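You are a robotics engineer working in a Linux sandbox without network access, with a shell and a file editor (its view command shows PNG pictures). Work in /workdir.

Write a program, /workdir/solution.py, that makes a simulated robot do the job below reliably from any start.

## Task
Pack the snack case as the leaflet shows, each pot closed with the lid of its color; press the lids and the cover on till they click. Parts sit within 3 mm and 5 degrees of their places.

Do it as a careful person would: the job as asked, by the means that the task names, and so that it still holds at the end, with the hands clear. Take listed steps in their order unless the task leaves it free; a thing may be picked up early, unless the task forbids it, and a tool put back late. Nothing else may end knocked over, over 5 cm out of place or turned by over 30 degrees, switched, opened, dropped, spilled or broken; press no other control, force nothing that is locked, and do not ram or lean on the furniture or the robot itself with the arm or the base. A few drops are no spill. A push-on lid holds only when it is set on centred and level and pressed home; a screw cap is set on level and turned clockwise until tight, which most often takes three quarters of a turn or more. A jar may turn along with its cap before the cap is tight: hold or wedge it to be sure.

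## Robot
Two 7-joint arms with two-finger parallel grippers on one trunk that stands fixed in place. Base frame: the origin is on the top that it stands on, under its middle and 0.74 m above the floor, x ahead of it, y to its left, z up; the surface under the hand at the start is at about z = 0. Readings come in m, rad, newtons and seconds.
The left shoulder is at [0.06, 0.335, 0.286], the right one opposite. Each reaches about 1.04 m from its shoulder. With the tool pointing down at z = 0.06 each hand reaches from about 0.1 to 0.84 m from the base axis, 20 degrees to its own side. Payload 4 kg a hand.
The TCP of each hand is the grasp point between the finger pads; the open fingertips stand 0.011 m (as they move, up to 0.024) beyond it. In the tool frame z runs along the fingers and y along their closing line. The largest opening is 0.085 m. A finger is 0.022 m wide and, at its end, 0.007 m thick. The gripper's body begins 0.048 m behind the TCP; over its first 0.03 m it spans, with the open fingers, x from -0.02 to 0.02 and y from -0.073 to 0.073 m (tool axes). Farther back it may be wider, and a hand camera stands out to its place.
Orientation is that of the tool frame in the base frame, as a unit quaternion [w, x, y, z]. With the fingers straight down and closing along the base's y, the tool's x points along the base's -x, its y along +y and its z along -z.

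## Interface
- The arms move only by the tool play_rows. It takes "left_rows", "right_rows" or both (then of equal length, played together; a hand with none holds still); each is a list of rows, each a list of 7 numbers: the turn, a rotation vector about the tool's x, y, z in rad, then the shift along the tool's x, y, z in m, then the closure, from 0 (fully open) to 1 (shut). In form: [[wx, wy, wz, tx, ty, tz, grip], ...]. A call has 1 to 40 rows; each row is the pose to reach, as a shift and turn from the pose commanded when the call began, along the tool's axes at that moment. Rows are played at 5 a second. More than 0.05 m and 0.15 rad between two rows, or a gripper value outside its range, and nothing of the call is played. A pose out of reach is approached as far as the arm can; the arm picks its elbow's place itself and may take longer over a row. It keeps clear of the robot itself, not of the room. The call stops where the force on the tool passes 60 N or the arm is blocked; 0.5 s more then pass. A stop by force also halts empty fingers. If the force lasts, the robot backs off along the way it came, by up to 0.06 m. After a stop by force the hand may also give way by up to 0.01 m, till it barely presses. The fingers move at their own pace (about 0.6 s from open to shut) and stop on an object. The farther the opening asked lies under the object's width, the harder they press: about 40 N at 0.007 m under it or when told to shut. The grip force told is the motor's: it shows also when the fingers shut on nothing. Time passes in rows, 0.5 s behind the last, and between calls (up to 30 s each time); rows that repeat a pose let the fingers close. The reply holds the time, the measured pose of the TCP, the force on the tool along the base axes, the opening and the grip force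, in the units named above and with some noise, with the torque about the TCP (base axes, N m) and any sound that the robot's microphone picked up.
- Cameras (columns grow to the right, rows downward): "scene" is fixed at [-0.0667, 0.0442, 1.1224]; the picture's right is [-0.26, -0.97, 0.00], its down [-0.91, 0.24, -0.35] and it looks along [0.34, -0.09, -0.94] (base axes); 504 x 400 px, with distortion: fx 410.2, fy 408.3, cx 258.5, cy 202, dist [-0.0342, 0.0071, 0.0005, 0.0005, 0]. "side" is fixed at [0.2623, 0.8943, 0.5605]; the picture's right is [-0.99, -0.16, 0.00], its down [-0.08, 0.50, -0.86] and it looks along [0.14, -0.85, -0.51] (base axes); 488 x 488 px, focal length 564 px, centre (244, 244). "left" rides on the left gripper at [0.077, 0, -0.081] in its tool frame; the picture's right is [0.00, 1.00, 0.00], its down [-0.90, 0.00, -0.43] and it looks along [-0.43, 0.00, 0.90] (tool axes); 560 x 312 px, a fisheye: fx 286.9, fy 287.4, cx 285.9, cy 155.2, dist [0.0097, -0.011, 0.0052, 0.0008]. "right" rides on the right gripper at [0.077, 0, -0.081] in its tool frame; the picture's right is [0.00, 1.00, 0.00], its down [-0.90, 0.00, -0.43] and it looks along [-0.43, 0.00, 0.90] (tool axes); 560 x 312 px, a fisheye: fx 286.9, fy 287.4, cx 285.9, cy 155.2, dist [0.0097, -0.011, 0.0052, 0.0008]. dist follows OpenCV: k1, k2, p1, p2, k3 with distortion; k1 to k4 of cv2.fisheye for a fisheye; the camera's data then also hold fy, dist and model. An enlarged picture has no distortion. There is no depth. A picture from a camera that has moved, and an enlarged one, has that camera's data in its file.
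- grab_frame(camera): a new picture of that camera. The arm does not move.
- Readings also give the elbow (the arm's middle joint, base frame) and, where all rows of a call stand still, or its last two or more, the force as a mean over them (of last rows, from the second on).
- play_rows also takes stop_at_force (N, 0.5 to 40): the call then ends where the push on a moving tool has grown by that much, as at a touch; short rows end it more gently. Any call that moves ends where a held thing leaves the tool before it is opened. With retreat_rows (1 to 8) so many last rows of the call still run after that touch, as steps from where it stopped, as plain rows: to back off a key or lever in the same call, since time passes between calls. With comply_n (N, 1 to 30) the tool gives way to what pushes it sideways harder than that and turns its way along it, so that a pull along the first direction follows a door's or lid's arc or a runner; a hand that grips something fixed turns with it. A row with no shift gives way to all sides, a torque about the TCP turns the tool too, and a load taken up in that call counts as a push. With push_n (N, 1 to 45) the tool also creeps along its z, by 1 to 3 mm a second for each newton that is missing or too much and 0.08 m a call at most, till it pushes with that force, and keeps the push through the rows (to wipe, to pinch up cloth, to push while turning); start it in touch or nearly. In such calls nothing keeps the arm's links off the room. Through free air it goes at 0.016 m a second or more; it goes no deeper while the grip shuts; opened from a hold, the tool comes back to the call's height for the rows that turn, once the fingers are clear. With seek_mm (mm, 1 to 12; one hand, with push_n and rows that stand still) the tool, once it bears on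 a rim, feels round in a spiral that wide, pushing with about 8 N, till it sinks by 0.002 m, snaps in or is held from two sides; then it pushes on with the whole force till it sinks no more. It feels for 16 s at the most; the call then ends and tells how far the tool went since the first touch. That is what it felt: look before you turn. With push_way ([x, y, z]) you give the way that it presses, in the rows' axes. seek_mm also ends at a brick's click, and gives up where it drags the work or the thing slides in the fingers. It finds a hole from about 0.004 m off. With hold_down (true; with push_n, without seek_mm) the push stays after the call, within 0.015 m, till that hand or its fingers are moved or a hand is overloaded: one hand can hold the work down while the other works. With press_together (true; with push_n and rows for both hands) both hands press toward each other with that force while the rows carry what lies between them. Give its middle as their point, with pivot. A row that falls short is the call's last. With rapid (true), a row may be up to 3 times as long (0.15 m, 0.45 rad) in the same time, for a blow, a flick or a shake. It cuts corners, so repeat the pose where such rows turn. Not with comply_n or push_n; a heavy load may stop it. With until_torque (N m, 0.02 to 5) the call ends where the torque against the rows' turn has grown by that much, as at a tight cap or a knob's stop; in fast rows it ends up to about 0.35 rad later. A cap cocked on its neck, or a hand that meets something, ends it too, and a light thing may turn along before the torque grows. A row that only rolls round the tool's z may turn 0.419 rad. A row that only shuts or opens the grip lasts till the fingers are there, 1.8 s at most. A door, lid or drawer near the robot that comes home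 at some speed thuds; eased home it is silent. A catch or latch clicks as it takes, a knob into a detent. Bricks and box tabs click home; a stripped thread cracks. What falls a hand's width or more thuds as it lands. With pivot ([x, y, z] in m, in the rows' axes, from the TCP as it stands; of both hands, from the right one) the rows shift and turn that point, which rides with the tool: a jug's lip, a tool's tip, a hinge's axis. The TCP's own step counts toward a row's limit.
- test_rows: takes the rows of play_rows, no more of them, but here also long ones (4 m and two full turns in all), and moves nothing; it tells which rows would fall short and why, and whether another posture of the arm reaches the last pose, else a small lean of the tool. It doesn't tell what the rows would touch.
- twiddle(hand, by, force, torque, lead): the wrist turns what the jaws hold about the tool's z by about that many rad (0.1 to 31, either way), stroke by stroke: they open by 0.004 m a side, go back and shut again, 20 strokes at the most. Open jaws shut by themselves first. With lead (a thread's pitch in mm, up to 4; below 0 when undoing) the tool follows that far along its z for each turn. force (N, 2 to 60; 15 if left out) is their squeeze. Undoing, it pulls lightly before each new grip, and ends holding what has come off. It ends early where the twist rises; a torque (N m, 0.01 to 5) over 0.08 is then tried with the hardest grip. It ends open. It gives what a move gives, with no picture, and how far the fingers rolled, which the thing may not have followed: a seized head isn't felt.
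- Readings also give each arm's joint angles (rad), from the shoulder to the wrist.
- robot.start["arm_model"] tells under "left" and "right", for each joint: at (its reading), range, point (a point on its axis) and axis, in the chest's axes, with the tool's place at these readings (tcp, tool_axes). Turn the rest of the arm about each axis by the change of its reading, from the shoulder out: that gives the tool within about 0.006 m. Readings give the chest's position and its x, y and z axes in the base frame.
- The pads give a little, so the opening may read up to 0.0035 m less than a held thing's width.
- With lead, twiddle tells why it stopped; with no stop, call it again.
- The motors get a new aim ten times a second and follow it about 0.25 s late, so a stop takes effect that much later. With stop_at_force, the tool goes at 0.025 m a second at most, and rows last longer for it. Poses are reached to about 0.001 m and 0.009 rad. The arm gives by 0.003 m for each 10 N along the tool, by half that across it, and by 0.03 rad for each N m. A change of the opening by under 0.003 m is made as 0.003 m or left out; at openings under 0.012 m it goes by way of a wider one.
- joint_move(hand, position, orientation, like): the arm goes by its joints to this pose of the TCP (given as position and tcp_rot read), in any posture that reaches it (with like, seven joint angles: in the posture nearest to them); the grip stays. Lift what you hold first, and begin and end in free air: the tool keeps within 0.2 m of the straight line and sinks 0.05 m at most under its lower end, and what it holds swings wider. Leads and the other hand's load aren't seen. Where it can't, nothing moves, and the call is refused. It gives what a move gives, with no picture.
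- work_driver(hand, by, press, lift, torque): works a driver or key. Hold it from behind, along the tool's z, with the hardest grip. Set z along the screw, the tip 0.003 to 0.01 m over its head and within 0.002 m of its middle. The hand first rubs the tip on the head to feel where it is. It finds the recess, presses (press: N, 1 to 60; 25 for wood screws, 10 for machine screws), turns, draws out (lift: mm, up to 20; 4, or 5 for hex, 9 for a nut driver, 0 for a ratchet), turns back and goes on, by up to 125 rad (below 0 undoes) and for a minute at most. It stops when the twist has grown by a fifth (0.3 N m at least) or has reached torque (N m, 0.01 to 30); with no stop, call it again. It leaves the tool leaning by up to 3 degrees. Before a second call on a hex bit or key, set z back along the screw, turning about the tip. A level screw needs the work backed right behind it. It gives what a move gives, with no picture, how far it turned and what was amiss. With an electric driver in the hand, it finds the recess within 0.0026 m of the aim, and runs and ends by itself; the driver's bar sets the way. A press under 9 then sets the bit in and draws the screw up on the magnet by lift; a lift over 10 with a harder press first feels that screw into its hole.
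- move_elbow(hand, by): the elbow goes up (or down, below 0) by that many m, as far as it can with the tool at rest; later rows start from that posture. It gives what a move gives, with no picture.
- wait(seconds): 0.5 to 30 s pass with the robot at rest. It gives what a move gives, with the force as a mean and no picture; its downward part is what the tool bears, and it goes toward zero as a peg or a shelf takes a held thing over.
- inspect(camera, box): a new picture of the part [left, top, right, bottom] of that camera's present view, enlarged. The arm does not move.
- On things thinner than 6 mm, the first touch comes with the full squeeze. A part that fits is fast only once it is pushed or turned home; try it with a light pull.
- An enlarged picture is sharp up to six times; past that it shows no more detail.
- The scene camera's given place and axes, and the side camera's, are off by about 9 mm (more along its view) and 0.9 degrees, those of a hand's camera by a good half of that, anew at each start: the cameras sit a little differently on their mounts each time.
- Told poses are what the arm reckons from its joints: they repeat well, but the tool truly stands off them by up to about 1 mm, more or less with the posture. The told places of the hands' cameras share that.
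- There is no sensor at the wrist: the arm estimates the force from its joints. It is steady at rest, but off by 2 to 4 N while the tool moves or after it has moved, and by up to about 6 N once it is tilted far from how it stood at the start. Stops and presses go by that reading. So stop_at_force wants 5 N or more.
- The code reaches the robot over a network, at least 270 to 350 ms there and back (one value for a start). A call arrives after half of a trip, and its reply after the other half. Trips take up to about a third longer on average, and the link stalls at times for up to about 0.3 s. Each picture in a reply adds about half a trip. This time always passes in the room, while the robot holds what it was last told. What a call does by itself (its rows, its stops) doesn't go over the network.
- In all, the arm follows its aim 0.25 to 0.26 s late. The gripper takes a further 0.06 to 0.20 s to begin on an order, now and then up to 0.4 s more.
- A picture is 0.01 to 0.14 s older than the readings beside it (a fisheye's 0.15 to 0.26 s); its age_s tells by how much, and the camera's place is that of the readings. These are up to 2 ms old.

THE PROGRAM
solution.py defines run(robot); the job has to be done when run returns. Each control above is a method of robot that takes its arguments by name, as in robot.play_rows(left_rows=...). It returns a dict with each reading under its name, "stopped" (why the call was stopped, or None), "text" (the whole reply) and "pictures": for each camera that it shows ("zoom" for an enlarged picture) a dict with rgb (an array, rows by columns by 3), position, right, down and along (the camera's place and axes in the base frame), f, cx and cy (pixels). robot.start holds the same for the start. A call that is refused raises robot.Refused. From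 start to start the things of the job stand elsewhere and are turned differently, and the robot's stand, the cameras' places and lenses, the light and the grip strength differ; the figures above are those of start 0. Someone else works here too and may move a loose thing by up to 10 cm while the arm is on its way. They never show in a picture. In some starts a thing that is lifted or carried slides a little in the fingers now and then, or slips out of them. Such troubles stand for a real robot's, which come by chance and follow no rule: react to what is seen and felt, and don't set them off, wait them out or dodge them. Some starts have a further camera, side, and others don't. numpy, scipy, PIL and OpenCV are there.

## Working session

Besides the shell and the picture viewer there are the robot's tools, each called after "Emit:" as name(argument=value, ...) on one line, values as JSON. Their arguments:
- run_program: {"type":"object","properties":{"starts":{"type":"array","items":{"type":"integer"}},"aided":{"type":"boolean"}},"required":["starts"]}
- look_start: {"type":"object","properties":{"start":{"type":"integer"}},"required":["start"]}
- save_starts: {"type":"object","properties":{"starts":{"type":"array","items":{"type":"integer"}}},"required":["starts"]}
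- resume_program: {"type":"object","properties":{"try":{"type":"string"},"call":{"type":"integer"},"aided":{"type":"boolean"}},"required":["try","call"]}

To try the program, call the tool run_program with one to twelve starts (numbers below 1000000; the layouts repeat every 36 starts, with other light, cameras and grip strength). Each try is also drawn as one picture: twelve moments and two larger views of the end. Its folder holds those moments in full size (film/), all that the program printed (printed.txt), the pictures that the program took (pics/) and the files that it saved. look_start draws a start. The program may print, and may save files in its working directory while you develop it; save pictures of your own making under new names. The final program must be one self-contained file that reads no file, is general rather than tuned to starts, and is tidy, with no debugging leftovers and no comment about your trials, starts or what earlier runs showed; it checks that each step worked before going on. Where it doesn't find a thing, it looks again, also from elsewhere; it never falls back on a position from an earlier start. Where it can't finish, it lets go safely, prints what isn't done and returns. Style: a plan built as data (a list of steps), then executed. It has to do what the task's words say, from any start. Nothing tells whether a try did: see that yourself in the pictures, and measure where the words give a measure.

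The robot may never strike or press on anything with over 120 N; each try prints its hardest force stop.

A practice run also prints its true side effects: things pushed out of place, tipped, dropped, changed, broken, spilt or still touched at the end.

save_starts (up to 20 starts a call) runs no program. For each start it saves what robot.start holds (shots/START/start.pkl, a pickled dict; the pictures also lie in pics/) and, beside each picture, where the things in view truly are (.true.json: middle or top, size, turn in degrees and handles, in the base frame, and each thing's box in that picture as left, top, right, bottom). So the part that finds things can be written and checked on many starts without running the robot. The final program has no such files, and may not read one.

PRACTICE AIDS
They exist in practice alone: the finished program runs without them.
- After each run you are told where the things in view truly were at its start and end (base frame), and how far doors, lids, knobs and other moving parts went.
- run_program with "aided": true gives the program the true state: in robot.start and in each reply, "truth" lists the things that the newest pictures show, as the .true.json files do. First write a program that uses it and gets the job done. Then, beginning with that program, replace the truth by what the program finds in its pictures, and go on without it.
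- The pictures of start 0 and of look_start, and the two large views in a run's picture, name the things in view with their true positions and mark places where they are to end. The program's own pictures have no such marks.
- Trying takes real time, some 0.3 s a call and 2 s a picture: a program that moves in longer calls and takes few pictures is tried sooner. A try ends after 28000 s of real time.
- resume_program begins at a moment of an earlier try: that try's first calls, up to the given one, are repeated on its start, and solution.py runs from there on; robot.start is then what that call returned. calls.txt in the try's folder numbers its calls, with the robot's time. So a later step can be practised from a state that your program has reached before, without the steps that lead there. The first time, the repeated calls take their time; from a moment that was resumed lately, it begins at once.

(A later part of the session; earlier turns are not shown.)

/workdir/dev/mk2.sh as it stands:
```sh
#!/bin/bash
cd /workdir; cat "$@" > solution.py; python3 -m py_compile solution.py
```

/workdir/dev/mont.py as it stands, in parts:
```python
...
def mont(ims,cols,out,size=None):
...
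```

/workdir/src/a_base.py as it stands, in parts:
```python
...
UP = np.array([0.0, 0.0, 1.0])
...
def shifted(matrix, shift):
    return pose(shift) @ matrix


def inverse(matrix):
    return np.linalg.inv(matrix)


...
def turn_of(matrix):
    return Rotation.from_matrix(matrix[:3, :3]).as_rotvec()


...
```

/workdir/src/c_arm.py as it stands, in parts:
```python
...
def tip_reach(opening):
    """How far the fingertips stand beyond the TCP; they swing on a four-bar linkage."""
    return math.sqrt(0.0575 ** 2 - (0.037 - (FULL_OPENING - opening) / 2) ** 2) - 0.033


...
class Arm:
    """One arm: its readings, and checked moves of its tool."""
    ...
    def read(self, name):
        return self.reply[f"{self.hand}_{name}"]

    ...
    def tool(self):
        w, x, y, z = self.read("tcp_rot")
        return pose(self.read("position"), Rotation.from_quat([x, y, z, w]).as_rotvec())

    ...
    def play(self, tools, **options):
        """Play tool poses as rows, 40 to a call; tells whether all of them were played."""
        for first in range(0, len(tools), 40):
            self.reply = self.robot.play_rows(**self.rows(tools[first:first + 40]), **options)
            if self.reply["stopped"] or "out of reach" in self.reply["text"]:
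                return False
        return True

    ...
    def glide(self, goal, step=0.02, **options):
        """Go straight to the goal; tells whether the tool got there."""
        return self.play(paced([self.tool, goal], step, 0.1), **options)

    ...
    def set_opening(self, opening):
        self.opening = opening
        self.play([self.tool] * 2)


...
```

```bash
cd /workdir && cat runs/008_start0/printed.txt | cut -c1-220 | sed -n 1,175p; ls runs/008_start0/pics | head -20; cat dev/mont.py dev/truth.py; cat dev/mlib.py | head -60
```

```text
long divider
  grasp right [-1.5   0.17] 0.32
  9 hover err [-0.2  0.1 -0.4] [ 3. -1.  4.] F[-0.9, 0.1, -1.1] w0.0196 g0.0 
  12 settled err [ 0.3 -0.9  0.4] [1. 1. 4.] F[-0.5, -0.3, -1.0] w0.0196 g0.1 
    at hover TRUE-exp [0. 0. 0.] yaw 0.0 tilt 0 [0.009, 0.051]
  17 down err [-0.4  0.1 -0.6] [1. 1. 4.] F[-0.3, 0.2, -0.8] w0.0196 g0.0 
  19 closed err [-0.1  0.1 -0.5] [-6.  2.  4.] F[-0.1, 0.6, -0.6] w0.0028 g35.1 
  20 lifted  F[-0.9, -0.5, -0.7] w0.0028 g34.2 
  28 over err [ 0.4 -0.5 -0.1] [-0.  7. -5.] F[-0.4, 1.4, -0.4] w0.0028 g35.0 
   elbow [0.226, -0.2831, 0.67] [0.312, 0.426, -0.3, 2.08, -0.051, 0.572, 1.077]
    held TRUE-exp [-0.3  0.4  0.6] yaw 0.5 tilt 1 [0.072, 0.115]
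    support TRUE-exp [0. 0. 0.] yaw 0.0 tilt 0 [0.0, 0.056]
  33 touch err [ 0.4  0.  -0.7] [ 0. -4. -0.] F[-1.1, -0.6, 0.2] w0.0028 g34.7 stopped in row 14 (right hand): the force on the tool changed by as much as was asked; the commanded pose now lies on the row's line, as far 
  35 opened err [ 0.3  0.  -0.8] [-1. -3. -0.] F[-0.8, -0.3, -0.8] w0.0189 g0.0 
    done TRUE-exp [ 0.  0. -0.] yaw 0.0 tilt 0 [0.006, 0.048]
first short divider
  grasp left [1.64 0.17] 0.65
  48 hover err [-1.1 -0.1 -0.7] [ 3.  0. -2.] F[-2.0, 1.3, 0.8] w0.0196 g0.1 
  52 settled err [-0.4 -0.   0.6] [-0.  0. -2.] F[-2.6, 1.2, 0.4] w0.0196 g0.0 
    at hover TRUE-exp [0. 0. 0.] yaw 0.0 tilt 0 [0.009, 0.051]
  57 down err [-0.1 -0.  -0.7] [ 1. -1.  7.] F[-3.4, 0.2, 1.2] w0.0196 g0.0 
  59 closed err [-0.2 -0.   0. ] [-0.  1.  4.] F[-3.7, 0.3, 1.6] w0.0028 g34.9 
  60 lifted  F[-2.0, 0.9, -0.7] w0.0028 g35.2 
  69 over err [-0.3 -0.  -0.1] [ 3. -2.  2.] F[-1.4, 0.9, 1.5] w0.0028 g35.0 
   elbow [0.3858, 0.242, 0.537] [0.29, 0.942, -0.962, 1.433, 0.623, 1.22, 1.792]
    held TRUE-exp [-0.7  0.1  0.2] yaw 0.1 tilt 0 [0.072, 0.114]
    support TRUE-exp [0. 0. 0.] yaw 0.0 tilt 0 [0.0, 0.056]
  74 touch err [ 0.8 -0.1 -0.1] [-4.  2.  0.] F[-2.5, 0.2, 3.6] w0.0028 g34.9 stopped in row 14 (left hand): the force on the tool changed by as much as was asked; the commanded pose now lies on the row's line, as far al
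  75 opened err [ 0.8 -0.2 -0.1] [-4.  2.  0.] F[-2.6, -0.5, 1.2] w0.0189 g0.1 
    done TRUE-exp [ 0.1  0.1 -0. ] yaw 0.0 tilt 0 [0.006, 0.048]
second short divider
  grasp left [1.64 0.17] 0.57
  82 hover err [-0.7  0.4 -0.4] [-2.  1. -2.] F[-0.5, 2.1, 0.4] w0.0189 g0.1 
  86 settled err [0.2 0.3 0.4] [-4. -4. -4.] F[-0.9, 0.6, 0.3] w0.0189 g0.0 
    at hover TRUE-exp [0. 0. 0.] yaw 0.0 tilt 0 [0.009, 0.051]
  91 down err [-0.   0.1 -0.1] [1. 2. 4.] F[-3.1, 0.5, 0.7] w0.0189 g0.0 
  93 closed err [-0.1  0.1 -0.2] [1. 2. 4.] F[-3.0, 0.4, 0.9] w0.0028 g35.0 
  94 lifted  F[-2.4, 1.2, 0.1] w0.0028 g35.4 
  102 over err [-0.3  0.4  0.2] [-1.  2.  2.] F[-0.4, 0.7, -0.4] w0.0028 g35.0 
   elbow [0.169, 0.0921, 0.615] [1.162, 0.67, 0.045, 1.557, 0.169, 0.857, -1.29]
    held TRUE-exp [0.2 0.4 0.6] yaw 0.1 tilt 0 [0.073, 0.115]
    support TRUE-exp [0. 0. 0.] yaw 0.0 tilt 0 [0.0, 0.056]
  108 touch err [ 0.4  0.1 -0.3] [-2. -6. -6.] F[-1.9, 1.4, 1.1] w0.0028 g34.8 stopped in row 15 (left hand): the force on the tool changed by as much as was asked; the commanded pose now lies on the row's line, as far a
  109 opened err [ 0.4  0.1 -0.3] [ 0. -6. -4.] F[-2.0, 1.1, 0.8] w0.0189 g0.0 
    done TRUE-exp [ 0.9 -0.1 -0. ] yaw 0.0 tilt 0 [0.006, 0.048]
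blue pot
  grasp left [-2.78 -0.  ] 0.24
  117 hover err [-1.4 -0.3  0.1] [1. 4. 6.] F[-1.2, 2.4, 1.6] w0.0499 g0.1 
  120 settled err [0.5 0.2 0.1] [ 0. -2. -2.] F[-0.6, 1.8, 1.6] w0.0499 g0.0 
    at hover TRUE-exp [0. 0. 0.] yaw 0.0 tilt 0 [0.005, 0.041]
  125 down err [-0.8 -0.2 -0.3] [-0. -0.  7.] F[-1.2, 1.9, 1.7] w0.0499 g0.2 
  127 closed err [-0.7 -0.2  0.1] [ 0. -2.  7.] F[-0.7, 1.2, 2.1] w0.0412 g5.3 
  129 lifted  F[-1.8, 0.8, -0.1] w0.0407 g4.7 
  137 over err [ 0.5 -0.4 -0.1] [ 1.  2. -8.] F[-1.5, 0.6, -0.2] w0.0407 g5.2 
   elbow [0.2741, 0.0859, 0.5541] [0.869, 0.883, -0.204, 1.14, 0.173, 1.136, -0.333]
    held TRUE-exp [ 1.  -0.4  0.2] yaw -0.1 tilt 0 [0.072, 0.108]
    support TRUE-exp [0. 0. 0.] yaw 0.0 tilt 0 [0.0, 0.056]
  142 touch err [ 0.3 -0.7 -0.6] [ 0. -0.  3.] F[-2.4, 0.8, 4.4] w0.0412 g5.3 
  144 opened err [ 0.2 -0.6 -0.6] [ 0. -0.  3.] F[-2.2, 0.7, 0.2] w0.0465 g0.1 
    done TRUE-exp [ 0.9 -1.2  0. ] yaw -1.0 tilt 0 [0.006, 0.042]
yellow pot
  grasp right [-2.67 -0.  ] 0.24
  159 hover err [-0.3  1.1  0.6] [-3.  3. -1.] F[-0.5, -1.5, -0.9] w0.0499 g0.1 
  163 settled err [0.2 0.1 0.3] [-1.  4. -1.] F[-0.6, -0.2, -1.3] w0.0499 g0.0 
    at hover TRUE-exp [0. 0. 0.] yaw 0.0 tilt 0 [0.005, 0.041]
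  168 down err [-0.6  0.3 -0.1] [ 1. -4. -1.] F[-1.0, -0.8, -0.3] w0.0499 g0.1 
  169 closed err [-0.3  0.3 -0.1] [ 1. -4. -1.] F[-0.8, -0.6, 0.1] w0.0407 g4.0 
  171 lifted  F[-1.1, -0.9, -1.2] w0.0407 g4.3 
  178 over err [-0.5  0.1 -0.3] [1. 3. 3.] F[-0.3, -0.9, -0.7] w0.0407 g4.6 
   elbow [0.213, -0.252, 0.67] [0.506, 0.424, -0.305, 2.091, 0.201, 0.654, -0.106]
    held TRUE-exp [0.3 1.2 0.2] yaw -0.2 tilt 0 [0.072, 0.108]
    support TRUE-exp [0. 0. 0.] yaw 0.0 tilt 0 [0.0, 0.056]
  183 touch err [ 0.7  0.8 -2. ] [ 1. -6. -4.] F[-1.2, 1.2, 1.1] w0.0407 g4.6 
  185 opened err [ 0.5  0.6 -2.4] [ 1. -6. -4.] F[-1.3, 0.8, -2.7] w0.046 g0.1 
    done TRUE-exp [0.9 1.1 0. ] yaw -1.0 tilt 0 [0.006, 0.042]
red pot
  grasp right [-1.57 -0.  ] 0.24
  192 hover err [-0.6  0.2 -2.1] [-8.  3.  3.] F[-0.5, -0.1, -1.4] w0.0499 g0.0 
  196 settled err [0.1 0.4 0.1] [ 0. -0.  3.] F[-1.5, -0.3, -1.2] w0.0499 g0.0 
    at hover TRUE-exp [0. 0. 0.] yaw 0.0 tilt 0 [0.005, 0.041]
  201 down err [ 0.5  0.7 -0.2] [ 0. -0.  3.] F[-0.9, 0.3, -0.4] w0.0499 g0.1 
  202 closed err [0.6 0.7 0.1] [-0.  3.  3.] F[-1.0, 0.4, 0.1] w0.0412 g4.9 
  204 lifted  F[-0.7, -0.2, -2.5] w0.0412 g5.5 
  212 over err [ 0.  -0.1 -0.2] [ 1. -3.  1.] F[-1.6, -0.6, -1.2] w0.0412 g5.0 
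   elbow [0.2158, -0.1541, 0.6349] [0.869, 0.59, 0.155, 1.733, -0.115, 0.826, -1.396]
    held TRUE-exp [-0.7 -0.8  0.3] yaw 0.1 tilt 0 [0.072, 0.108]
    support TRUE-exp [0. 0. 0.] yaw 0.0 tilt 0 [0.0, 0.056]
  217 touch err [-0.3 -0.1 -1.5] [0. 6. 1.] F[-2.4, -0.1, 3.8] w0.0412 g5.5 
  219 opened err [-0.3 -0.4 -1.7] [1. 8. 1.] F[-1.5, 0.8, -0.8] w0.0465 g0.0 
    done TRUE-exp [-0.8  0.   0. ] yaw 0.0 tilt 0 [0.006, 0.042]
blue lid
  grasp left [ 2.95 -0.  ] 0.27
  234 hover err [-0.7  0.  -2.5] [ 6.  1. -4.] F[-3.0, 0.9, 1.9] w0.0573 g0.0 
  237 settled err [-0.1  1.  -0.1] [-2.  2.  2.] F[-1.6, 1.4, 0.6] w0.0573 g0.0 
    at hover TRUE-exp [0. 0. 0.] yaw 0.0 tilt 0 [0.0, 0.011]
  242 down err [ 0.4 -0.8 -0.7] [-2.  2.  2.] F[-0.9, 1.3, 0.7] w0.0573 g0.1 
  244 closed err [ 0.4 -0.9 -0.4] [-2.  2.  2.] F[-1.0, 1.2, 0.6] w0.0492 g19.1 
  245 lifted  F[-0.8, 1.9, 1.3] w0.0492 g18.9 
  253 over err [ 0.2 -0.3 -0.3] [ 5.  7. -8.] F[-2.8, 2.4, 1.5] w0.0492 g19.0 
   elbow [0.2919, 0.0891, 0.541] [0.82, 0.922, -0.305, 1.145, 0.265, 1.119, -0.372]
    held TRUE-exp [-0.3 -0.8 -0.6] yaw 0.5 tilt 0 [0.071, 0.083]
    support TRUE-exp [0. 0. 0.] yaw 0.0 tilt 0 [0.006, 0.042]
  256 touch err [0.7 0.  3.6] [-6.  0.  1.] F[-2.3, 1.4, 1.4] w0.0492 g19.5 stopped in row 9 (left hand): the force on the tool changed by as much as was asked; the commanded pose now lies on the row's line, as far along
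  258 push 10 err [ 1.1 -1.   3.4] [-10.  -3.   1.] F[-3.0, 3.4, 9.9] w0.0492 g19.0 
  260 push 20 err [ 1.7 -2.  -4.9] [-10.  -5.   1.] F[-1.8, 1.9, 10.5] w0.0492 g18.9 
  262 push 30 err [  2.1  -2.5 -20.6] [-18. -12.   1.] F[-4.8, 5.2, 21.0] w0.0488 g17.2 
  264 push 42 err [  2.4  -2.9 -20.8] [-28. -23.   1.] F[-10.1, 14.8, 41.9] w0.0488 g17.0 
  266 opened err [  2.   -2.8 -20.5] [-29. -25.   1.] F[-2.6, 1.5, 0.4] w0.0529 g0.1 
    done TRUE-exp [ 1.  -1.   3.5] yaw 0.0 tilt 0 [0.036, 0.047]
yellow lid
  grasp right [ 0.03 -0.  ] 0.36
  282 hover err [-0.5  0.6 -0.6] [-4. -0. -3.] F[0.1, 0.3, -0.9] w0.0573 g0.0 
  286 settled err [-0.2  0.5 -0.6] [-4. -0. -3.] F[-0.9, -0.1, -1.2] w0.0573 g0.0 
    at hover TRUE-exp [0. 0. 0.] yaw 0.0 tilt 0 [0.005, 0.016]
  291 down err [ 0.5 -0.5  0.1] [-4. -0. -3.] F[-2.0, 0.1, -0.7] w0.0573 g0.0 
  292 closed err [ 0.7 -0.9  0.5] [ 4. -4.  3.] F[-2.1, -0.3, -0.8] w0.0488 g18.2 
  294 lifted  F[-1.6, 0.9, -2.2] w0.0488 g18.2 
  304 over err [-0.1  0.1  0.2] [ 2.  1. -6.] F[-0.4, 0.8, -0.4] w0.0488 g18.5 
   elbow [0.2321, -0.249, 0.6611] [0.471, 0.475, -0.358, 2.103, 0.281, 0.609, -0.211]
    held TRUE-exp [-2.  -0.1 -0.2] yaw -0.5 tilt 0 [0.072, 0.083]
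    support TRUE-exp [0. 0. 0.] yaw 0.0 tilt 0 [0.006, 0.042]
  SLID
  311 touch err [0.3 0.2 7.3] [-1.  2.  3.] F[-1.2, 0.7, -0.3] w0.0488 g18.8 stopped in row 9 (right hand): the force on the tool changed by as much as was asked; the commanded pose now lies on the row's line, as far alo
  313 push 10 err [0.9 0.8 3.1] [2. 1. 3.] F[-1.7, 1.1, 7.7] w0.0488 g18.7 
  314 push 20 err [ 1.4  1.3 -0.2] [ 3. -1.  2.] F[-1.9, 0.5, 15.6] w0.0488 g18.1 
  316 push 30 err [  2.    1.8 -12.1] [ 5. -2.  2.] F[-1.6, 1.8, 16.1] w0.0483 g18.6 
  318 push 42 err [  4.    3.2 -26.2] [  6. -13.  -4.] F[-5.5, -0.1, 37.9] w0.0481 g16.6 heard: snap
  320 opened err [  3.5   3.3 -25.7] [  4. -14.  -8.] F[-3.1, 0.4, 0.7] w0.0513 g0.0 
    done TRUE-exp [5.  2.  2.5] yaw 5.0 tilt 0 [0.035, 0.046]
red lid
  grasp right [-1.47 -0.  ] 0.4
  327 hover err [ 0.4  0.2 -1.3] [-0.  3.  0.] F[0.5, 0.5, -0.4] w0.0573 g0.0 
  331 settled err [-0.6 -0.1  0.3] [-3. -6.  0.] F[-0.2, -0.9, -0.9] w0.0573 g0.1 
    at hover TRUE-exp [0. 0. 0.] yaw 0.0 tilt 0 [0.005, 0.016]
  336 down err [ 0.3 -0.7 -0.2] [-2.  4.  0.] F[-0.8, -0.2, -0.2] w0.0573 g0.1 
  337 closed err [ 0.3 -0.4  0.5] [-0.  3.  0.] F[-1.3, -0.9, 1.8] w0.0492 g18.8 
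  339 lifted  F[-0.9, 0.0, -0.6] w0.0492 g19.1 
  347 over err [0.2 0.3 0.6] [-4.  5.  3.] F[-1.3, 0.4, -1.3] w0.0492 g18.6 
   elbow [0.2809, -0.2029, 0.621] [0.545, 0.654, -0.339, 1.728, 0.281, 0.813, -0.173]
    held TRUE-exp [-0.2  0.4 -0.6] yaw -0.2 tilt 0 [0.072, 0.083]
    support TRUE-exp [-2.  1.  0.] yaw 1.0 tilt 0 [0.006, 0.042]
  350 touch err [0.  0.2 9.4] [-2. -1. -2.] F[-0.5, 1.2, -0.5] w0.0488 g18.6 stopped in row 8 (right hand): the force on the tool changed by as much as was asked; the commanded pose now lies on the row's line, as far alo
  352 push 10 err [0.3 1.7 4.9] [ 4. -0. -2.] F[-2.0, 1.5, 7.7] w0.0492 g19.4 
  354 push 20 err [ 1.5  1.4 -0.6] [ 2. -5. -2.] F[-3.0, 0.0, 12.7] w0.0488 g18.4 
  355 push 30 err [  2.3   2.4 -13.4] [ 5. -6. -2.] F[-2.1, 0.7, 16.1] w0.0483 g18.6 
  357 push 42 err [  2.5   2.  -21.9] [ 17. -28.  -2.] F[-7.0, -6.1, 39.2] w0.0481 g17.1 
  359 opened err [  2.4   2.  -21.4] [ 19. -27.  -4.] F[-0.9, 1.0, 0.8] w0.0531 g0.2 
    done TRUE-exp [1.  1.  3.5] yaw 6.0 tilt 0 [0.036, 0.047]
oat bite pack
  rejected left [-1.26 -0.  ] 0.62
  rejected left [-1.26 -0.  ] 0.73
  grasp left [ 1.88 -0.  ] 0.89
  373 hover err [ 0.4 -0.1 -0.1] [-3.  2. -0.] F[-2.9, 0.5, 0.6] w0.038 g0.1 
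  377 settled err [ 0.3  0.1 -0.1] [-5.  4. -0.] F[-2.5, 0.9, 0.3] w0.038 g0.1 
    at hover TRUE-exp [0. 0. 0.] yaw 0.0 tilt 0 [0.0, 0.02]
  382 down err [ 0.   0.1 -0.3] [-5.  4. -0.] F[-2.0, 2.2, -0.2] w0.038 g0.0 
  384 closed err [ 0.6 -0.2 -0. ] [ 1. -6. -0.] F[-2.6, 2.0, -0.2] w0.0288 g5.9 
  385 lifted  F[-2.5, 1.4, 0.5] w0.0288 g6.0 
  396 over err [-0.1 -0.4 -0.2] [ 8.  3. -1.] F[-2.2, 1.8, 0.3] w0.0288 g5.8 
   elbow [0.1089, 0.0099, 0.5551] [1.438, 0.867, 0.684, 1.34, -0.559, 1.136, -2.313]
    held TRUE-exp [-0.7  0.5  0.2] yaw 0.1 tilt 1 [0.072, 0.092]
    support TRUE-exp [0. 1. 0.] yaw 1.0 tilt 0 [0.0, 0.056]
  401 touch err [-0.3  0.2 -0.5] [1. 7. 7.] F[-1.9, 1.6, 2.7] w0.0288 g6.2 stopped in row 14 (left hand): the force on the tool changed by as much as was asked; the commanded pose now lies on the row's line, as far along
  402 opened err [-0.3  0.2 -0.6] [-1.  1.  7.] F[-1.6, 1.1, 1.7] w0.0345 g0.1 
    done TRUE-exp [-1.2  1.   0. ] yaw 0.0 tilt 0 [0.006, 0.026]
cracker pack
  grasp left [-2.83 -0.  ] 1.23
  410 hover err [ 1.1  0.9 -0.5] [-2. -0. -1.] F[-2.3, 2.3, 0.2] w0.0504 g0.0 
  414 settled err [-0.1 -0.2  0.2] [4. 3. 1.] F[-1.7, 1.7, 1.2] w0.0504 g0.1 
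    at hover TRUE-exp [0. 0. 0.] yaw 0.0 tilt 0 [0.0, 0.03]
  419 down err [-1.1 -0.2 -0.9] [5. 5. 1.] F[-3.4, 1.5, 0.9] w0.0504 g0.1 
  421 closed err [ 0.2 -0.3  0.2] [6. 3. 1.] F[-3.2, 1.3, 1.8] w0.04 g3.5 stopped in row 2 (left hand): the held thing left the tool; the commanded pose is now the measured one
  422 lifted  F[-2.2, 1.5, 0.9] w0.04 g3.1 
  432 over err [-0.2 -0.2 -0.1] [-1. -4.  1.] F[-2.8, 2.6, 1.4] w0.04 g3.0 
   elbow [0.2591, 0.1301, 0.598] [0.806, 0.737, -0.14, 1.456, 0.117, 0.955, 0.539]
000_left.json
000_left.png
000_right.json
000_right.png
000_scene.json
000_scene.png
000_side.json
000_side.png
009_right.json
009_right.png
010_zoom.json
010_zoom.png
021_right.json
021_right.png
022_zoom.json
022_zoom.png
027_right.json
027_right.png
028_zoom.json
028_zoom.png
import sys,cv2,numpy as np
def mont(ims,cols,out,size=None):
    if size: ims=[cv2.resize(i,size,interpolation=cv2.INTER_AREA if i.shape[1]>size[0] else cv2.INTER_CUBIC) for i in ims]
    h=max(i.shape[0] for i in ims);w=max(i.shape[1] for i in ims)
    rows=(len(ims)+cols-1)//cols
    M=np.zeros((rows*h,cols*w,3),np.uint8)
    for k,i in enumerate(ims):
        if i.ndim==2:i=cv2.cvtColor(i,cv2.COLOR_GRAY2BGR)
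        M[k//cols*h:k//cols*h+i.shape[0],k%cols*w:k%cols*w+i.shape[1]]=i
    cv2.imwrite(out,M)
if __name__=='__main__':
    cols=int(sys.argv[1]); sc=float(sys.argv[2]); ims=[]
    for f in sys.argv[3:]:
        i=cv2.imread(f); i=cv2.resize(i,None,fx=sc,fy=sc,interpolation=cv2.INTER_CUBIC if sc>1 else cv2.INTER_AREA)
        cv2.putText(i,f.split('/')[-1][:-4],(4,14),0,0.45,(0,0,255),1); ims.append(i)
    mont(ims,cols,'/workdir/dev/view/m.png')
import json,glob
import numpy as np
def truth(s):
    out={}
    for f in sorted(glob.glob(f'/workdir/shots/{s}/pics/*.true.json')):
        for o in json.load(open(f))['things']:
            key=(o['name'],tuple(o['centre']))
            out[key]=o
    return list(out.values())
if __name__=='__main__':
    from collections import defaultdict
    D=defaultdict(list)
    for s in range(36):
        for o in truth(s):
            D[(o['name'],tuple(o['size']))].append(o['centre']+[o['yaw'],o['tilt']])
    for k,v in D.items():
        v=np.array(v); print(k,len(v),v.min(0),v.max(0))
import numpy as np, cv2, math
from scipy.spatial.transform import Rotation as Rot

def quat_R(q): return Rot.from_quat([q[1],q[2],q[3],q[0]]).as_matrix()
def R_quat(R):
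    q=Rot.from_matrix(R).as_quat(); return [float(q[3]),float(q[0]),float(q[1]),float(q[2])]
DOWN=np.diag([-1.,1,-1])
def down(yaw=0.,pitch=0.):
    return Rot.from_euler('z',yaw).as_matrix()@DOWN@Rot.from_euler('y',pitch).as_matrix()

class Bot:
    def __init__(s,robot):
        s.r=robot; s.last=robot.start
        s.p={h:np.array(robot.start[h+'_position'],float) for h in('left','right')}
        s.R={h:quat_R(robot.start[h+'_tcp_rot']) for h in('left','right')}
        s.g={h:1-min(1,robot.start[h+'_grip_width']/0.085) for h in('left','right')}
    def meas(s,h): return np.array(s.last[h+'_position'],float),quat_R(s.last[h+'_tcp_rot'])
    def rows(s,h,way,step=0.04,rstep=0.14,g=None):
        p0,R0=s.p[h],s.R[h]; p,R=p0,R0; out=[]
        g=s.g[h] if g is None else g
        for (q,Q) in way:
            q=np.array(q,float); Q=R if Q is None else Q
            w=Rot.from_matrix(R.T@Q).as_rotvec()
            n=max(1,int(np.ceil(max(np.linalg.norm(q-p)/step,np.linalg.norm(w)/rstep)-1e-9)))
            for i in range(1,n+1):
                out.append((p+(q-p)*i/n,R@Rot.from_rotvec(w*i/n).as_matrix(),g))
            p,R=q,Q
        return out
    def rel(s,h,poses):
        p0,R0=s.p[h],s.R[h]
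        return [[*map(float,Rot.from_matrix(R0.T@R).as_rotvec()),*map(float,R0.T@(p-p0)),float(g)] for p,R,g in poses]
    def play(s,h,poses,quiet=False,**kw):
        for i in range(0,len(poses),40):
            c=poses[i:i+40]
            r=s.r.play_rows(**{h+'_rows':s.rel(h,c)},**kw); s.last=r
            s.p[h],s.R[h],s.g[h]=c[-1]
            if not quiet: s.show(h,r)
            if r['stopped'] or kw:
                s.p[h],s.R[h]=s.meas(h)
                break
        return r
    def show(s,h,r):
        p,R=s.meas(h)
        print(f"t={r['t']} {h} cmd",np.round(s.p[h],4),'got',p,'roterr',np.round(Rot.from_matrix(R@s.R[h].T).as_rotvec(),4),'F',r[h+'_wrist_force'],'T',r[h+'_torque'],'w',r[h+'_grip_width'],'gf',r[h+'_gripper_force'],'stop',(r['stopped'] or '')[:30])
        ex=[l for l in r['text'].split('\n') if not l.startswith(('left_','right_','chest','t:','left joints allow','right joints allow'))]
        ex=[l for l in ex if not l.startswith('stopped in')]
        if ex: print('   TEXT',ex)
        ks=[k for k in r if not k.startswith(('left','right','chest','stopped')) and k not in('t','text','stopped','pictures','truth')]
        if ks: print('   KEYS',{k:r[k] for k in ks})
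    def move(s,h,p,R=None,step=0.04,rstep=0.14,g=None,**kw):
        return s.play(h,s.rows(h,[(p,R)],step,rstep,g),**kw)
    def grip(s,h,w,n=1):
        return s.play(h,[(s.p[h],s.R[h],1-w/0.085)]*n)
def project(cam,P):
    P=np.asarray(P,float); d=P-np.asarray(cam['position'])
    x=d@np.asarray(cam['right']);y=d@np.asarray(cam['down']);z=d@np.asarray(cam['along'])
    f=cam['f'];fy=cam.get('fy',f);m=cam.get('model')
    if m=='fisheye':
        r=np.hypot(x,y);t=np.arctan2(r,z);k=cam['dist'];t2=t*t
        td=t*(1+t2*(k[0]+t2*(k[1]+t2*(k[2]+t2*k[3]))));sc=td/np.maximum(r,1e-12);a,b=x*sc,y*sc
```

View /workdir/start0/pics/000_scene.png

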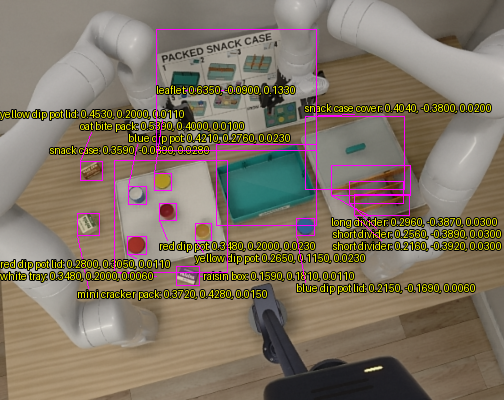

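```bash
cd /workdir && cat runs/008_start0/printed.txt | cut -c1-220 | sed -n 175,260p; cut -c1-150 runs/008_start0/calls.txt | sed -n 118,200p
```

```text
   elbow [0.2591, 0.1301, 0.598] [0.806, 0.737, -0.14, 1.456, 0.117, 0.955, 0.539]
    held TRUE-exp [0.  0.1 0.3] yaw -0.0 tilt 0 [0.071, 0.102]
    support TRUE-exp [0. 1. 0.] yaw 1.0 tilt 0 [0.0, 0.056]
  436 touch err [ 0.7 -0.4 -2. ] [-0.  3.  1.] F[-3.0, 0.2, 4.8] w0.04 g3.1 
  438 opened err [-0.2  1.2 -4.1] [-0.  3. -7.] F[-3.9, 1.2, 2.4] w0.046 g0.0 
    done TRUE-exp [ 0.1 -0.1  0. ] yaw 0.0 tilt 0 [0.006, 0.036]
raisin box
  grasp right [-2.13 -0.  ] 0.76
  452 hover err [-0.2  0.2 -1.5] [-2.  3.  3.] F[-1.2, -0.2, -0.6] w0.0444 g0.0 
  456 settled err [ 0.1 -1.2 -0.5] [2. 1. 1.] F[-1.9, -0.2, 0.5] w0.0444 g0.1 
    at hover TRUE-exp [0. 0. 0.] yaw 0.0 tilt 0 [0.0, 0.022]
  461 down err [ 0.1  0.4 -0.4] [-1.  2.  1.] F[-1.3, 0.3, -0.5] w0.0444 g0.0 
  462 closed err [-0.1  0.6  0.1] [-1.  2.  1.] F[-1.3, 0.4, -0.6] w0.0357 g11.0 
  464 lifted  F[-0.8, 0.0, -0.7] w0.0357 g10.8 
  471 over err [-0.4  0.5  1.1] [-1. -4.  7.] F[-1.2, 0.4, -0.7] w0.0357 g11.1 
   elbow [0.1051, -0.1018, 0.6371] [-1.84, -0.574, -2.484, 1.911, -0.469, 0.81, 1.237]
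    held TRUE-exp [-0.1  0.1 -0. ] yaw -0.3 tilt 0 [0.073, 0.095]
    support TRUE-exp [0. 1. 0.] yaw 1.0 tilt 0 [0.0, 0.056]
  476 touch err [-0.3 -0.9 -0.1] [-1. -4. -1.] F[-1.7, -0.8, 0.5] w0.0357 g10.9 stopped in row 15 (right hand): the force on the tool changed by as much as was asked; the commanded pose now lies on the row's line, as far
  478 opened err [ 0.  -0.2 -0.4] [-0.  6. -1.] F[-1.7, 0.0, -0.7] w0.04 g0.1 
    done TRUE-exp [0.1 0.2 0. ] yaw 0.0 tilt 0 [0.006, 0.028]
cover
  grasp right [-1.5 -0. ] 0.09
  484 hover err [-0.8  0.   1.5] [-6. -3. -2.] F[-0.5, 0.8, 0.0] w0.032 g0.1 
  488 settled err [-0.1 -0.5 -0.8] [-0.  3. -0.] F[0.0, 0.0, -0.6] w0.032 g0.2 
    at hover TRUE-exp [0. 0. 0.] yaw 0.0 tilt 0 [0.005, 0.035]
  493 down err [-0.4 -0.2  0.8] [-3. -3. -0.] F[-0.9, 0.9, -0.7] w0.032 g0.0 
  494 closed err [-0.6 -0.3  0.4] [-3. -3. -2.] F[-1.2, 1.1, -0.2] w0.0161 g29.4 
  496 lifted  F[-1.6, -0.3, -2.5] w0.0161 g29.4 
  503 over err [-0.1 -0.4 -0. ] [ 6.  3. -4.] F[0.0, -0.1, -1.2] w0.0161 g29.0 
   elbow [0.1329, -0.1099, 0.6369] [-1.96, -0.572, -2.337, 1.986, -0.571, 0.82, 1.571]
    held TRUE-exp [-0.3 -0.2  0.4] yaw 0.1 tilt 1 [0.07, 0.103]
    support TRUE-exp [0. 1. 0.] yaw 1.0 tilt 0 [0.0, 0.056]
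  506 touch err [ 0.1 -0.1  7. ] [ 6.  3. -4.] F[-0.8, -0.8, -2.8] w0.0161 g29.3 stopped in row 6 (right hand): the force on the tool changed by as much as was asked; the commanded pose now lies on the row's line, as far
  508 push 10 err [0.5 0.3 1.4] [6. 3. 4.] F[-3.5, -2.0, 9.1] w0.0161 g29.1 
  510 push 20 err [0.7 0.5 1.3] [6. 3. 4.] F[-5.3, -3.1, 18.6] w0.0161 g28.9 
  511 push 30 err [0.8 0.4 1.1] [11.  0.  6.] F[-7.0, -3.1, 27.7] w0.0161 g29.0 
  513 push 42 err [ 0.3  0.4 -3.1] [ 7. -1.  7.] F[-9.8, -6.0, 41.6] w0.0161 g29.2 heard: snap
  515 opened err [-0.5 -0.2 -3.2] [ 4. -1.  7.] F[-0.5, -0.1, 0.4] w0.0324 g0.1 
    done TRUE-exp [-1.  0.  0.] yaw 1.0 tilt 0 [0.048, 0.078]
real 575.8109183311462
118 192.0 s play_rows
119 193.2 s play_rows
120 194.5 s play_rows
121 195.7 s play_rows
122 196.1 s grab_frame
123 196.5 s inspect
124 200.6 s play_rows
125 202.0 s play_rows
126 203.7 s play_rows
127 204.0 s test_rows
128 209.7 s play_rows
129 210.9 s play_rows
130 212.2 s play_rows
131 212.5 s grab_frame
132 213.0 s inspect
133 216.8 s play_rows
134 218.7 s play_rows
135 220.3 s play_rows
136 220.7 s grab_frame
137 221.2 s inspect
138 222.0 s test_rows
139 227.5 s play_rows
140 227.8 s test_rows
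141 233.6 s play_rows
142 234.9 s play_rows
143 236.1 s play_rows
144 237.3 s play_rows
145 237.7 s grab_frame
146 238.3 s inspect
147 242.3 s play_rows
148 243.8 s play_rows
149 245.4 s play_rows
150 245.8 s test_rows
151 248.8 s play_rows
152 250.2 s play_rows
153 251.5 s play_rows
154 252.7 s play_rows
155 253.1 s grab_frame
156 253.6 s inspect
157 256.4 s play_rows
158 258.1 s play_rows
159 259.8 s play_rows
160 261.9 s play_rows
161 263.6 s play_rows
162 266.2 s play_rows
163 268.6 s play_rows
164 268.9 s grab_frame
165 269.4 s inspect
166 270.2 s test_rows
167 276.3 s play_rows
168 276.6 s test_rows
169 282.2 s play_rows
170 283.4 s play_rows
171 284.7 s play_rows
172 285.9 s play_rows
173 286.3 s grab_frame
174 286.8 s inspect
175 290.8 s play_rows
176 292.4 s play_rows
177 294.1 s play_rows
178 294.4 s test_rows
179 300.1 s play_rows
180 301.3 s play_rows
181 302.5 s play_rows
182 303.8 s play_rows
183 304.1 s grab_frame
184 304.6 s inspect
185 306.0 s play_rows
186 307.3 s play_rows
187 308.5 s play_rows
188 311.1 s play_rows
189 312.9 s play_rows
190 314.5 s play_rows
191 316.1 s play_rows
192 317.8 s play_rows
193 320.1 s play_rows
194 321.7 s play_rows
195 322.1 s grab_frame
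196 322.7 s inspect
197 323.4 s test_rows
198 326.9 s play_rows
199 328.1 s play_rows
200 329.5 s play_rows
```

```bash
cd /workdir && cat > dev/l1.py <<'EOF'
def extra(r):
    ex=[l for l in r['text'].split('\n') if not l.startswith(('left_','right_','chest','t:','left joints allow','right joints allow'))]
    return ' | '.join(e[:110] for e in ex)
def show(a,tag,goal):
    print(f"  {a.reply['t']:.1f} {tag} err {np.round(1000*(a.tool[:3,3]-goal[:3,3]),1)} {np.round(1000*turn_of(a.tool@inverse(goal)))} F{a.read('wrist_force')} T{a.read('torque')} w{a.width} g{a.read('gripper_force')} {extra(a.reply)}")
def tr(robot,h):
    r=robot.grab_frame(camera=h)
    for o in r['truth']:
        if 'blue' in o['name'] or o['name']=='snack case': print('     ',o['name'],o['centre'],o['yaw'],o['tilt'],o['foot_top_z'])
def run(robot):
    a=Arm(robot,'left'); a.opening=0.045
    tr(robot,'left')
    put=shifted(a.tool,-UP*0.035)
    a.glide(shifted(put,UP*0.008),0.01); show(a,'near',put)
    for k in range(5):
        a.glide(shifted(put,UP*(0.006-0.002*k)),0.01); show(a,f'step{k}',put)
    tr(robot,'left')
    a.set_opening(0.053); show(a,'open',put)
    a.glide(shifted(put,UP*0.022)); a.set_opening(0.0); show(a,'shut',put); tr(robot,'left')
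    touch=shifted(put,UP*(0.0095+tip_reach(0)-tip_reach(0.049)))
    a.glide(touch,0.005); show(a,'touch',touch)
    for force in (6,10,14,18,22,26,30,35,40,45):
        a.play([a.tool]*3,push_n=force); show(a,f'push {force}',touch)
        if 'snap' in a.reply['text']: break
    a.reply=robot.wait(seconds=0.5); show(a,'wait',touch)
    a.glide(shifted(a.tool,UP*0.05)); show(a,'up',touch); tr(robot,'left')
EOF
dev/mk2.sh src/a_base.py src/c_arm.py dev/l1.py
```

```text
(no output)
```

Emit:
resume_program(try="008_start0", call=156, aided=true)

```text
start 0: the program ran to its end; ended at 281 s after 23 calls; force stops 0; side effects: none; picture: runs/009_start0/film.png
truly, at the start (base frame, m): snack case middle [0.359, -0.089, 0.028], turned -87.0 degrees; long divider middle [0.296, -0.387, 0.03], turned -86.0 degrees; short divider middle [0.256, -0.389, 0.03], turned -86.0 degrees; short divider middle [0.216, -0.392, 0.03], turned -86.0 degrees; red dip pot middle [0.348, 0.2, 0.023], turned -90.0 degrees; yellow dip pot middle [0.265, 0.115, 0.023], turned -123.0 degrees; blue dip pot middle [0.421, 0.276, 0.023], turned -159.0 degrees; raisin box middle [0.159, 0.181, 0.011], turned -122.0 degrees; mini cracker pack middle [0.372, 0.428, 0.015], turned 18.0 degrees; oat bite pack middle [0.539, 0.4, 0.01], turned 108.0 degrees; red dip pot lid middle [0.28, 0.305, 0.011], turned 81.0 degrees; yellow dip pot lid middle [0.453, 0.2, 0.011], turned -13.0 degrees; blue dip pot lid middle [0.215, -0.169, 0.006], turned 79.0 degrees; snack case cover middle [0.404, -0.38, 0.02], turned -86.0 degrees; leaflet middle [0.635, -0.09, 0.133], turned -90.0 degrees; white tray middle [0.348, 0.2, 0.006], turned -90.0 degrees
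truly, at the end (base frame, m): snack case middle [0.359, -0.089, 0.028], turned -87.0 degrees; long divider middle [0.359, -0.089, 0.027], turned -87.0 degrees; short divider middle [0.357, -0.049, 0.027], turned -177.0 degrees; short divider middle [0.362, -0.129, 0.027], turned 3.0 degrees; red dip pot middle [0.394, -0.007, 0.024], turned 138.0 degrees; yellow dip pot middle [0.32, -0.09, 0.024], turned -103.0 degrees; blue dip pot middle [0.404, -0.168, 0.024], turned 137.0 degrees; raisin box middle [0.159, 0.181, 0.011], turned -122.0 degrees; mini cracker pack middle [0.372, 0.428, 0.015], turned 18.0 degrees; oat bite pack middle [0.539, 0.4, 0.01], turned 108.0 degrees; red dip pot lid middle [0.28, 0.305, 0.011], turned 81.0 degrees; yellow dip pot lid middle [0.453, 0.2, 0.011], turned -13.0 degrees; blue dip pot lid middle [0.404, -0.168, 0.041], turned 47.0 degrees; snack case cover middle [0.404, -0.38, 0.02], turned -86.0 degrees; leaflet middle [0.635, -0.09, 0.133], turned -90.0 degrees; white tray middle [0.341, -0.384, 0.012], turned -86.0 degrees
d [0.404, -0.168, 0.077] 47.0 0 [0.071, 0.083]
  255.7 near err [ 0.3 -0.1  7.4] [-11.  -6.   0.] F[-2.0, 1.7, 1.5] T[-0.27, -0.24, -0.02] w0.0492 g19.1 
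  256.7 step0 err [-0.3  0.   7. ] [ 6.  4. -0.] F[-1.6, 2.1, 1.3] T[-0.16, -0.13, -0.08] w0.0492 g18.8 
  257.8 step1 err [-0.1 -0.1  3.5] [-5. -2.  0.] F[-1.2, 2.3, 0.8] T[-0.21, -0.02, 0.02] w0.0492 g18.6 
  258.8 step2 err [0.2 0.4 1. ] [ 6.  4. -0.] F[-1.3, 2.6, 0.5] T[-0.2, -0.08, 0.03] w0.0492 g18.9 
  260.0 step3 err [0.2 0.2 0.6] [-5. -2.  0.] F[-1.1, 2.6, -0.2] T[-0.18, -0.09, -0.04] w0.0492 g19.3 
  261.0 step4 err [ 0.4 -0.2 -0.2] [1. 2. 0.] F[-1.1, 2.8, 2.7] T[-0.26, -0.08, -0.1] w0.0492 g19.1 
      snack case [0.359, -0.089, 0.028] -87.0 0 [0.0, 0.056]
      blue dip pot [0.404, -0.168, 0.024] 137.0 0 [0.006, 0.042]
      blue dip pot lid [0.404, -0.168, 0.042] 47.0 0 [0.036, 0.047]
  263.0 open err [ 0.3 -0.3 -1.4] [1. 2. 0.] F[-1.3, 2.6, 0.8] T[-0.29, -0.1, -0.05] w0.0531 g0.1 
  266.0 shut err [ 0.   0.2 21.1] [1. 2. 0.] F[-2.4, 3.0, 0.6] T[-0.34, -0.23, -0.14] w0.0 g31.2 
      snack case [0.359, -0.089, 0.028] -87.0 0 [0.0, 0.056]
      blue dip pot [0.404, -0.168, 0.024] 137.0 0 [0.006, 0.042]
      blue dip pot lid [0.404, -0.168, 0.042] 47.0 0 [0.036, 0.047]
  267.8 touch err [-0.4 -0.1  0.7] [ 2. -5. -0.] F[-2.0, 2.4, 1.5] T[-0.22, -0.34, 0.02] w0.0 g30.8 
  269.2 push 6 err [ 0.3 -0.7 -0.7] [-2. -6. -0.] F[-3.0, 2.8, 4.6] T[-0.23, -0.45, -0.01] w0.0 g30.0 
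  270.7 push 10 err [ 0.3 -0.9 -0.9] [-3. -7. -0.] F[-3.4, 3.3, 10.2] T[-0.2, -0.42, -0.01] w0.0 g29.9 
  272.1 push 14 err [ 0.6 -1.2 -1. ] [-3. -7. -0.] F[-4.1, 4.7, 14.6] T[-0.15, -0.37, -0.01] w0.0 g29.8 
  273.5 push 18 err [ 0.8 -1.6 -1. ] [-3. -7. -0.] F[-4.5, 5.1, 17.6] T[-0.09, -0.35, -0.01] w0.0 g30.3 
  275.0 push 22 err [ 1.  -2.  -1.1] [ -6. -10.  -0.] F[-4.5, 5.3, 21.6] T[-0.1, -0.34, -0.01] w0.0 g30.1 
  276.4 push 26 err [ 1.3 -2.6 -1.4] [ -7. -12.  -0.] F[-5.3, 6.3, 25.7] T[-0.07, -0.33, -0.01] w0.0 g30.2 
  277.9 push 30 err [ 1.5 -3.  -2.1] [ -6. -10.  -0.] F[-5.8, 7.7, 28.6] T[-0.05, -0.28, 0.05] w0.0 g29.9 heard: snap
  279.2 wait err [ 1.8 -3.5 -2.1] [ -9. -12.   0.] F[-5.0, 6.6, 28.1] T[-0.05, -0.26, 0.06] w0.0 g30.2 
  280.6 up err [ 0.1 -0.7 28.4] [ 0. -4. -0.] F[-2.5, 2.2, 0.3] T[-0.22, -0.23, -0.21] w0.0 g30.3 
      snack case [0.359, -0.089, 0.028] -87.0 0 [0.0, 0.056]
      blue dip pot [0.404, -0.168, 0.024] 137.0 0 [0.006, 0.042]
      blue dip pot lid [0.404, -0.168, 0.041] 47.0 0 [0.035, 0.046]
```

```bash
cd /workdir && python3 - <<'EOF'
import json,glob,cv2,sys
sys.path.insert(0,'dev')
from mont import mont
L=json.load(open('runs/008_start0/log.json'))
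F=[f for f in sorted(glob.glob('runs/008_start0/pics/*.png')) if not f.split('/')[-1].startswith('000')]
print(len(L),len(F))
def im(i):
    x=cv2.imread(F[i]); cv2.putText(x,L[i]['tag'],(4,14),0,0.5,(0,0,255),1); return x
full=[i for i in range(len(L)) if 'zoom' not in L[i]['tag']]
mont([im(i) for i in full if L[i]['tag'].startswith('hover')][:12],3,'dev/view/a.png')
mont([im(i) for i in full if L[i]['tag'].startswith('held')][1:],3,'dev/view/b.png')
print(open(F[0][:-4]+'.json').read()); print(open(F[1][:-4]+'.json').read())
EOF
```

```text
78 78
{"position": [0.2931, -0.3307, 0.2234], "right": [0.9972, 0.0747, 0.0008], "down": [0.0717, -0.96, 0.2706], "along": [0.021, -0.2699, -0.9627], "f": 286.9, "cx": 285.9, "cy": 155.2, "fy": 287.4, "dist": [0.0097, -0.011, 0.0052, 0.0008], "model": "fisheye", "age_s": 0.193}
{"position": [0.2931, -0.3307, 0.2235], "right": [0.9972, 0.0747, 0.0009], "down": [0.0717, -0.96, 0.2707], "along": [0.0211, -0.27, -0.9627], "f": 431.3, "cx": 286.6, "cy": 264.1, "age_s": 0.188}
```

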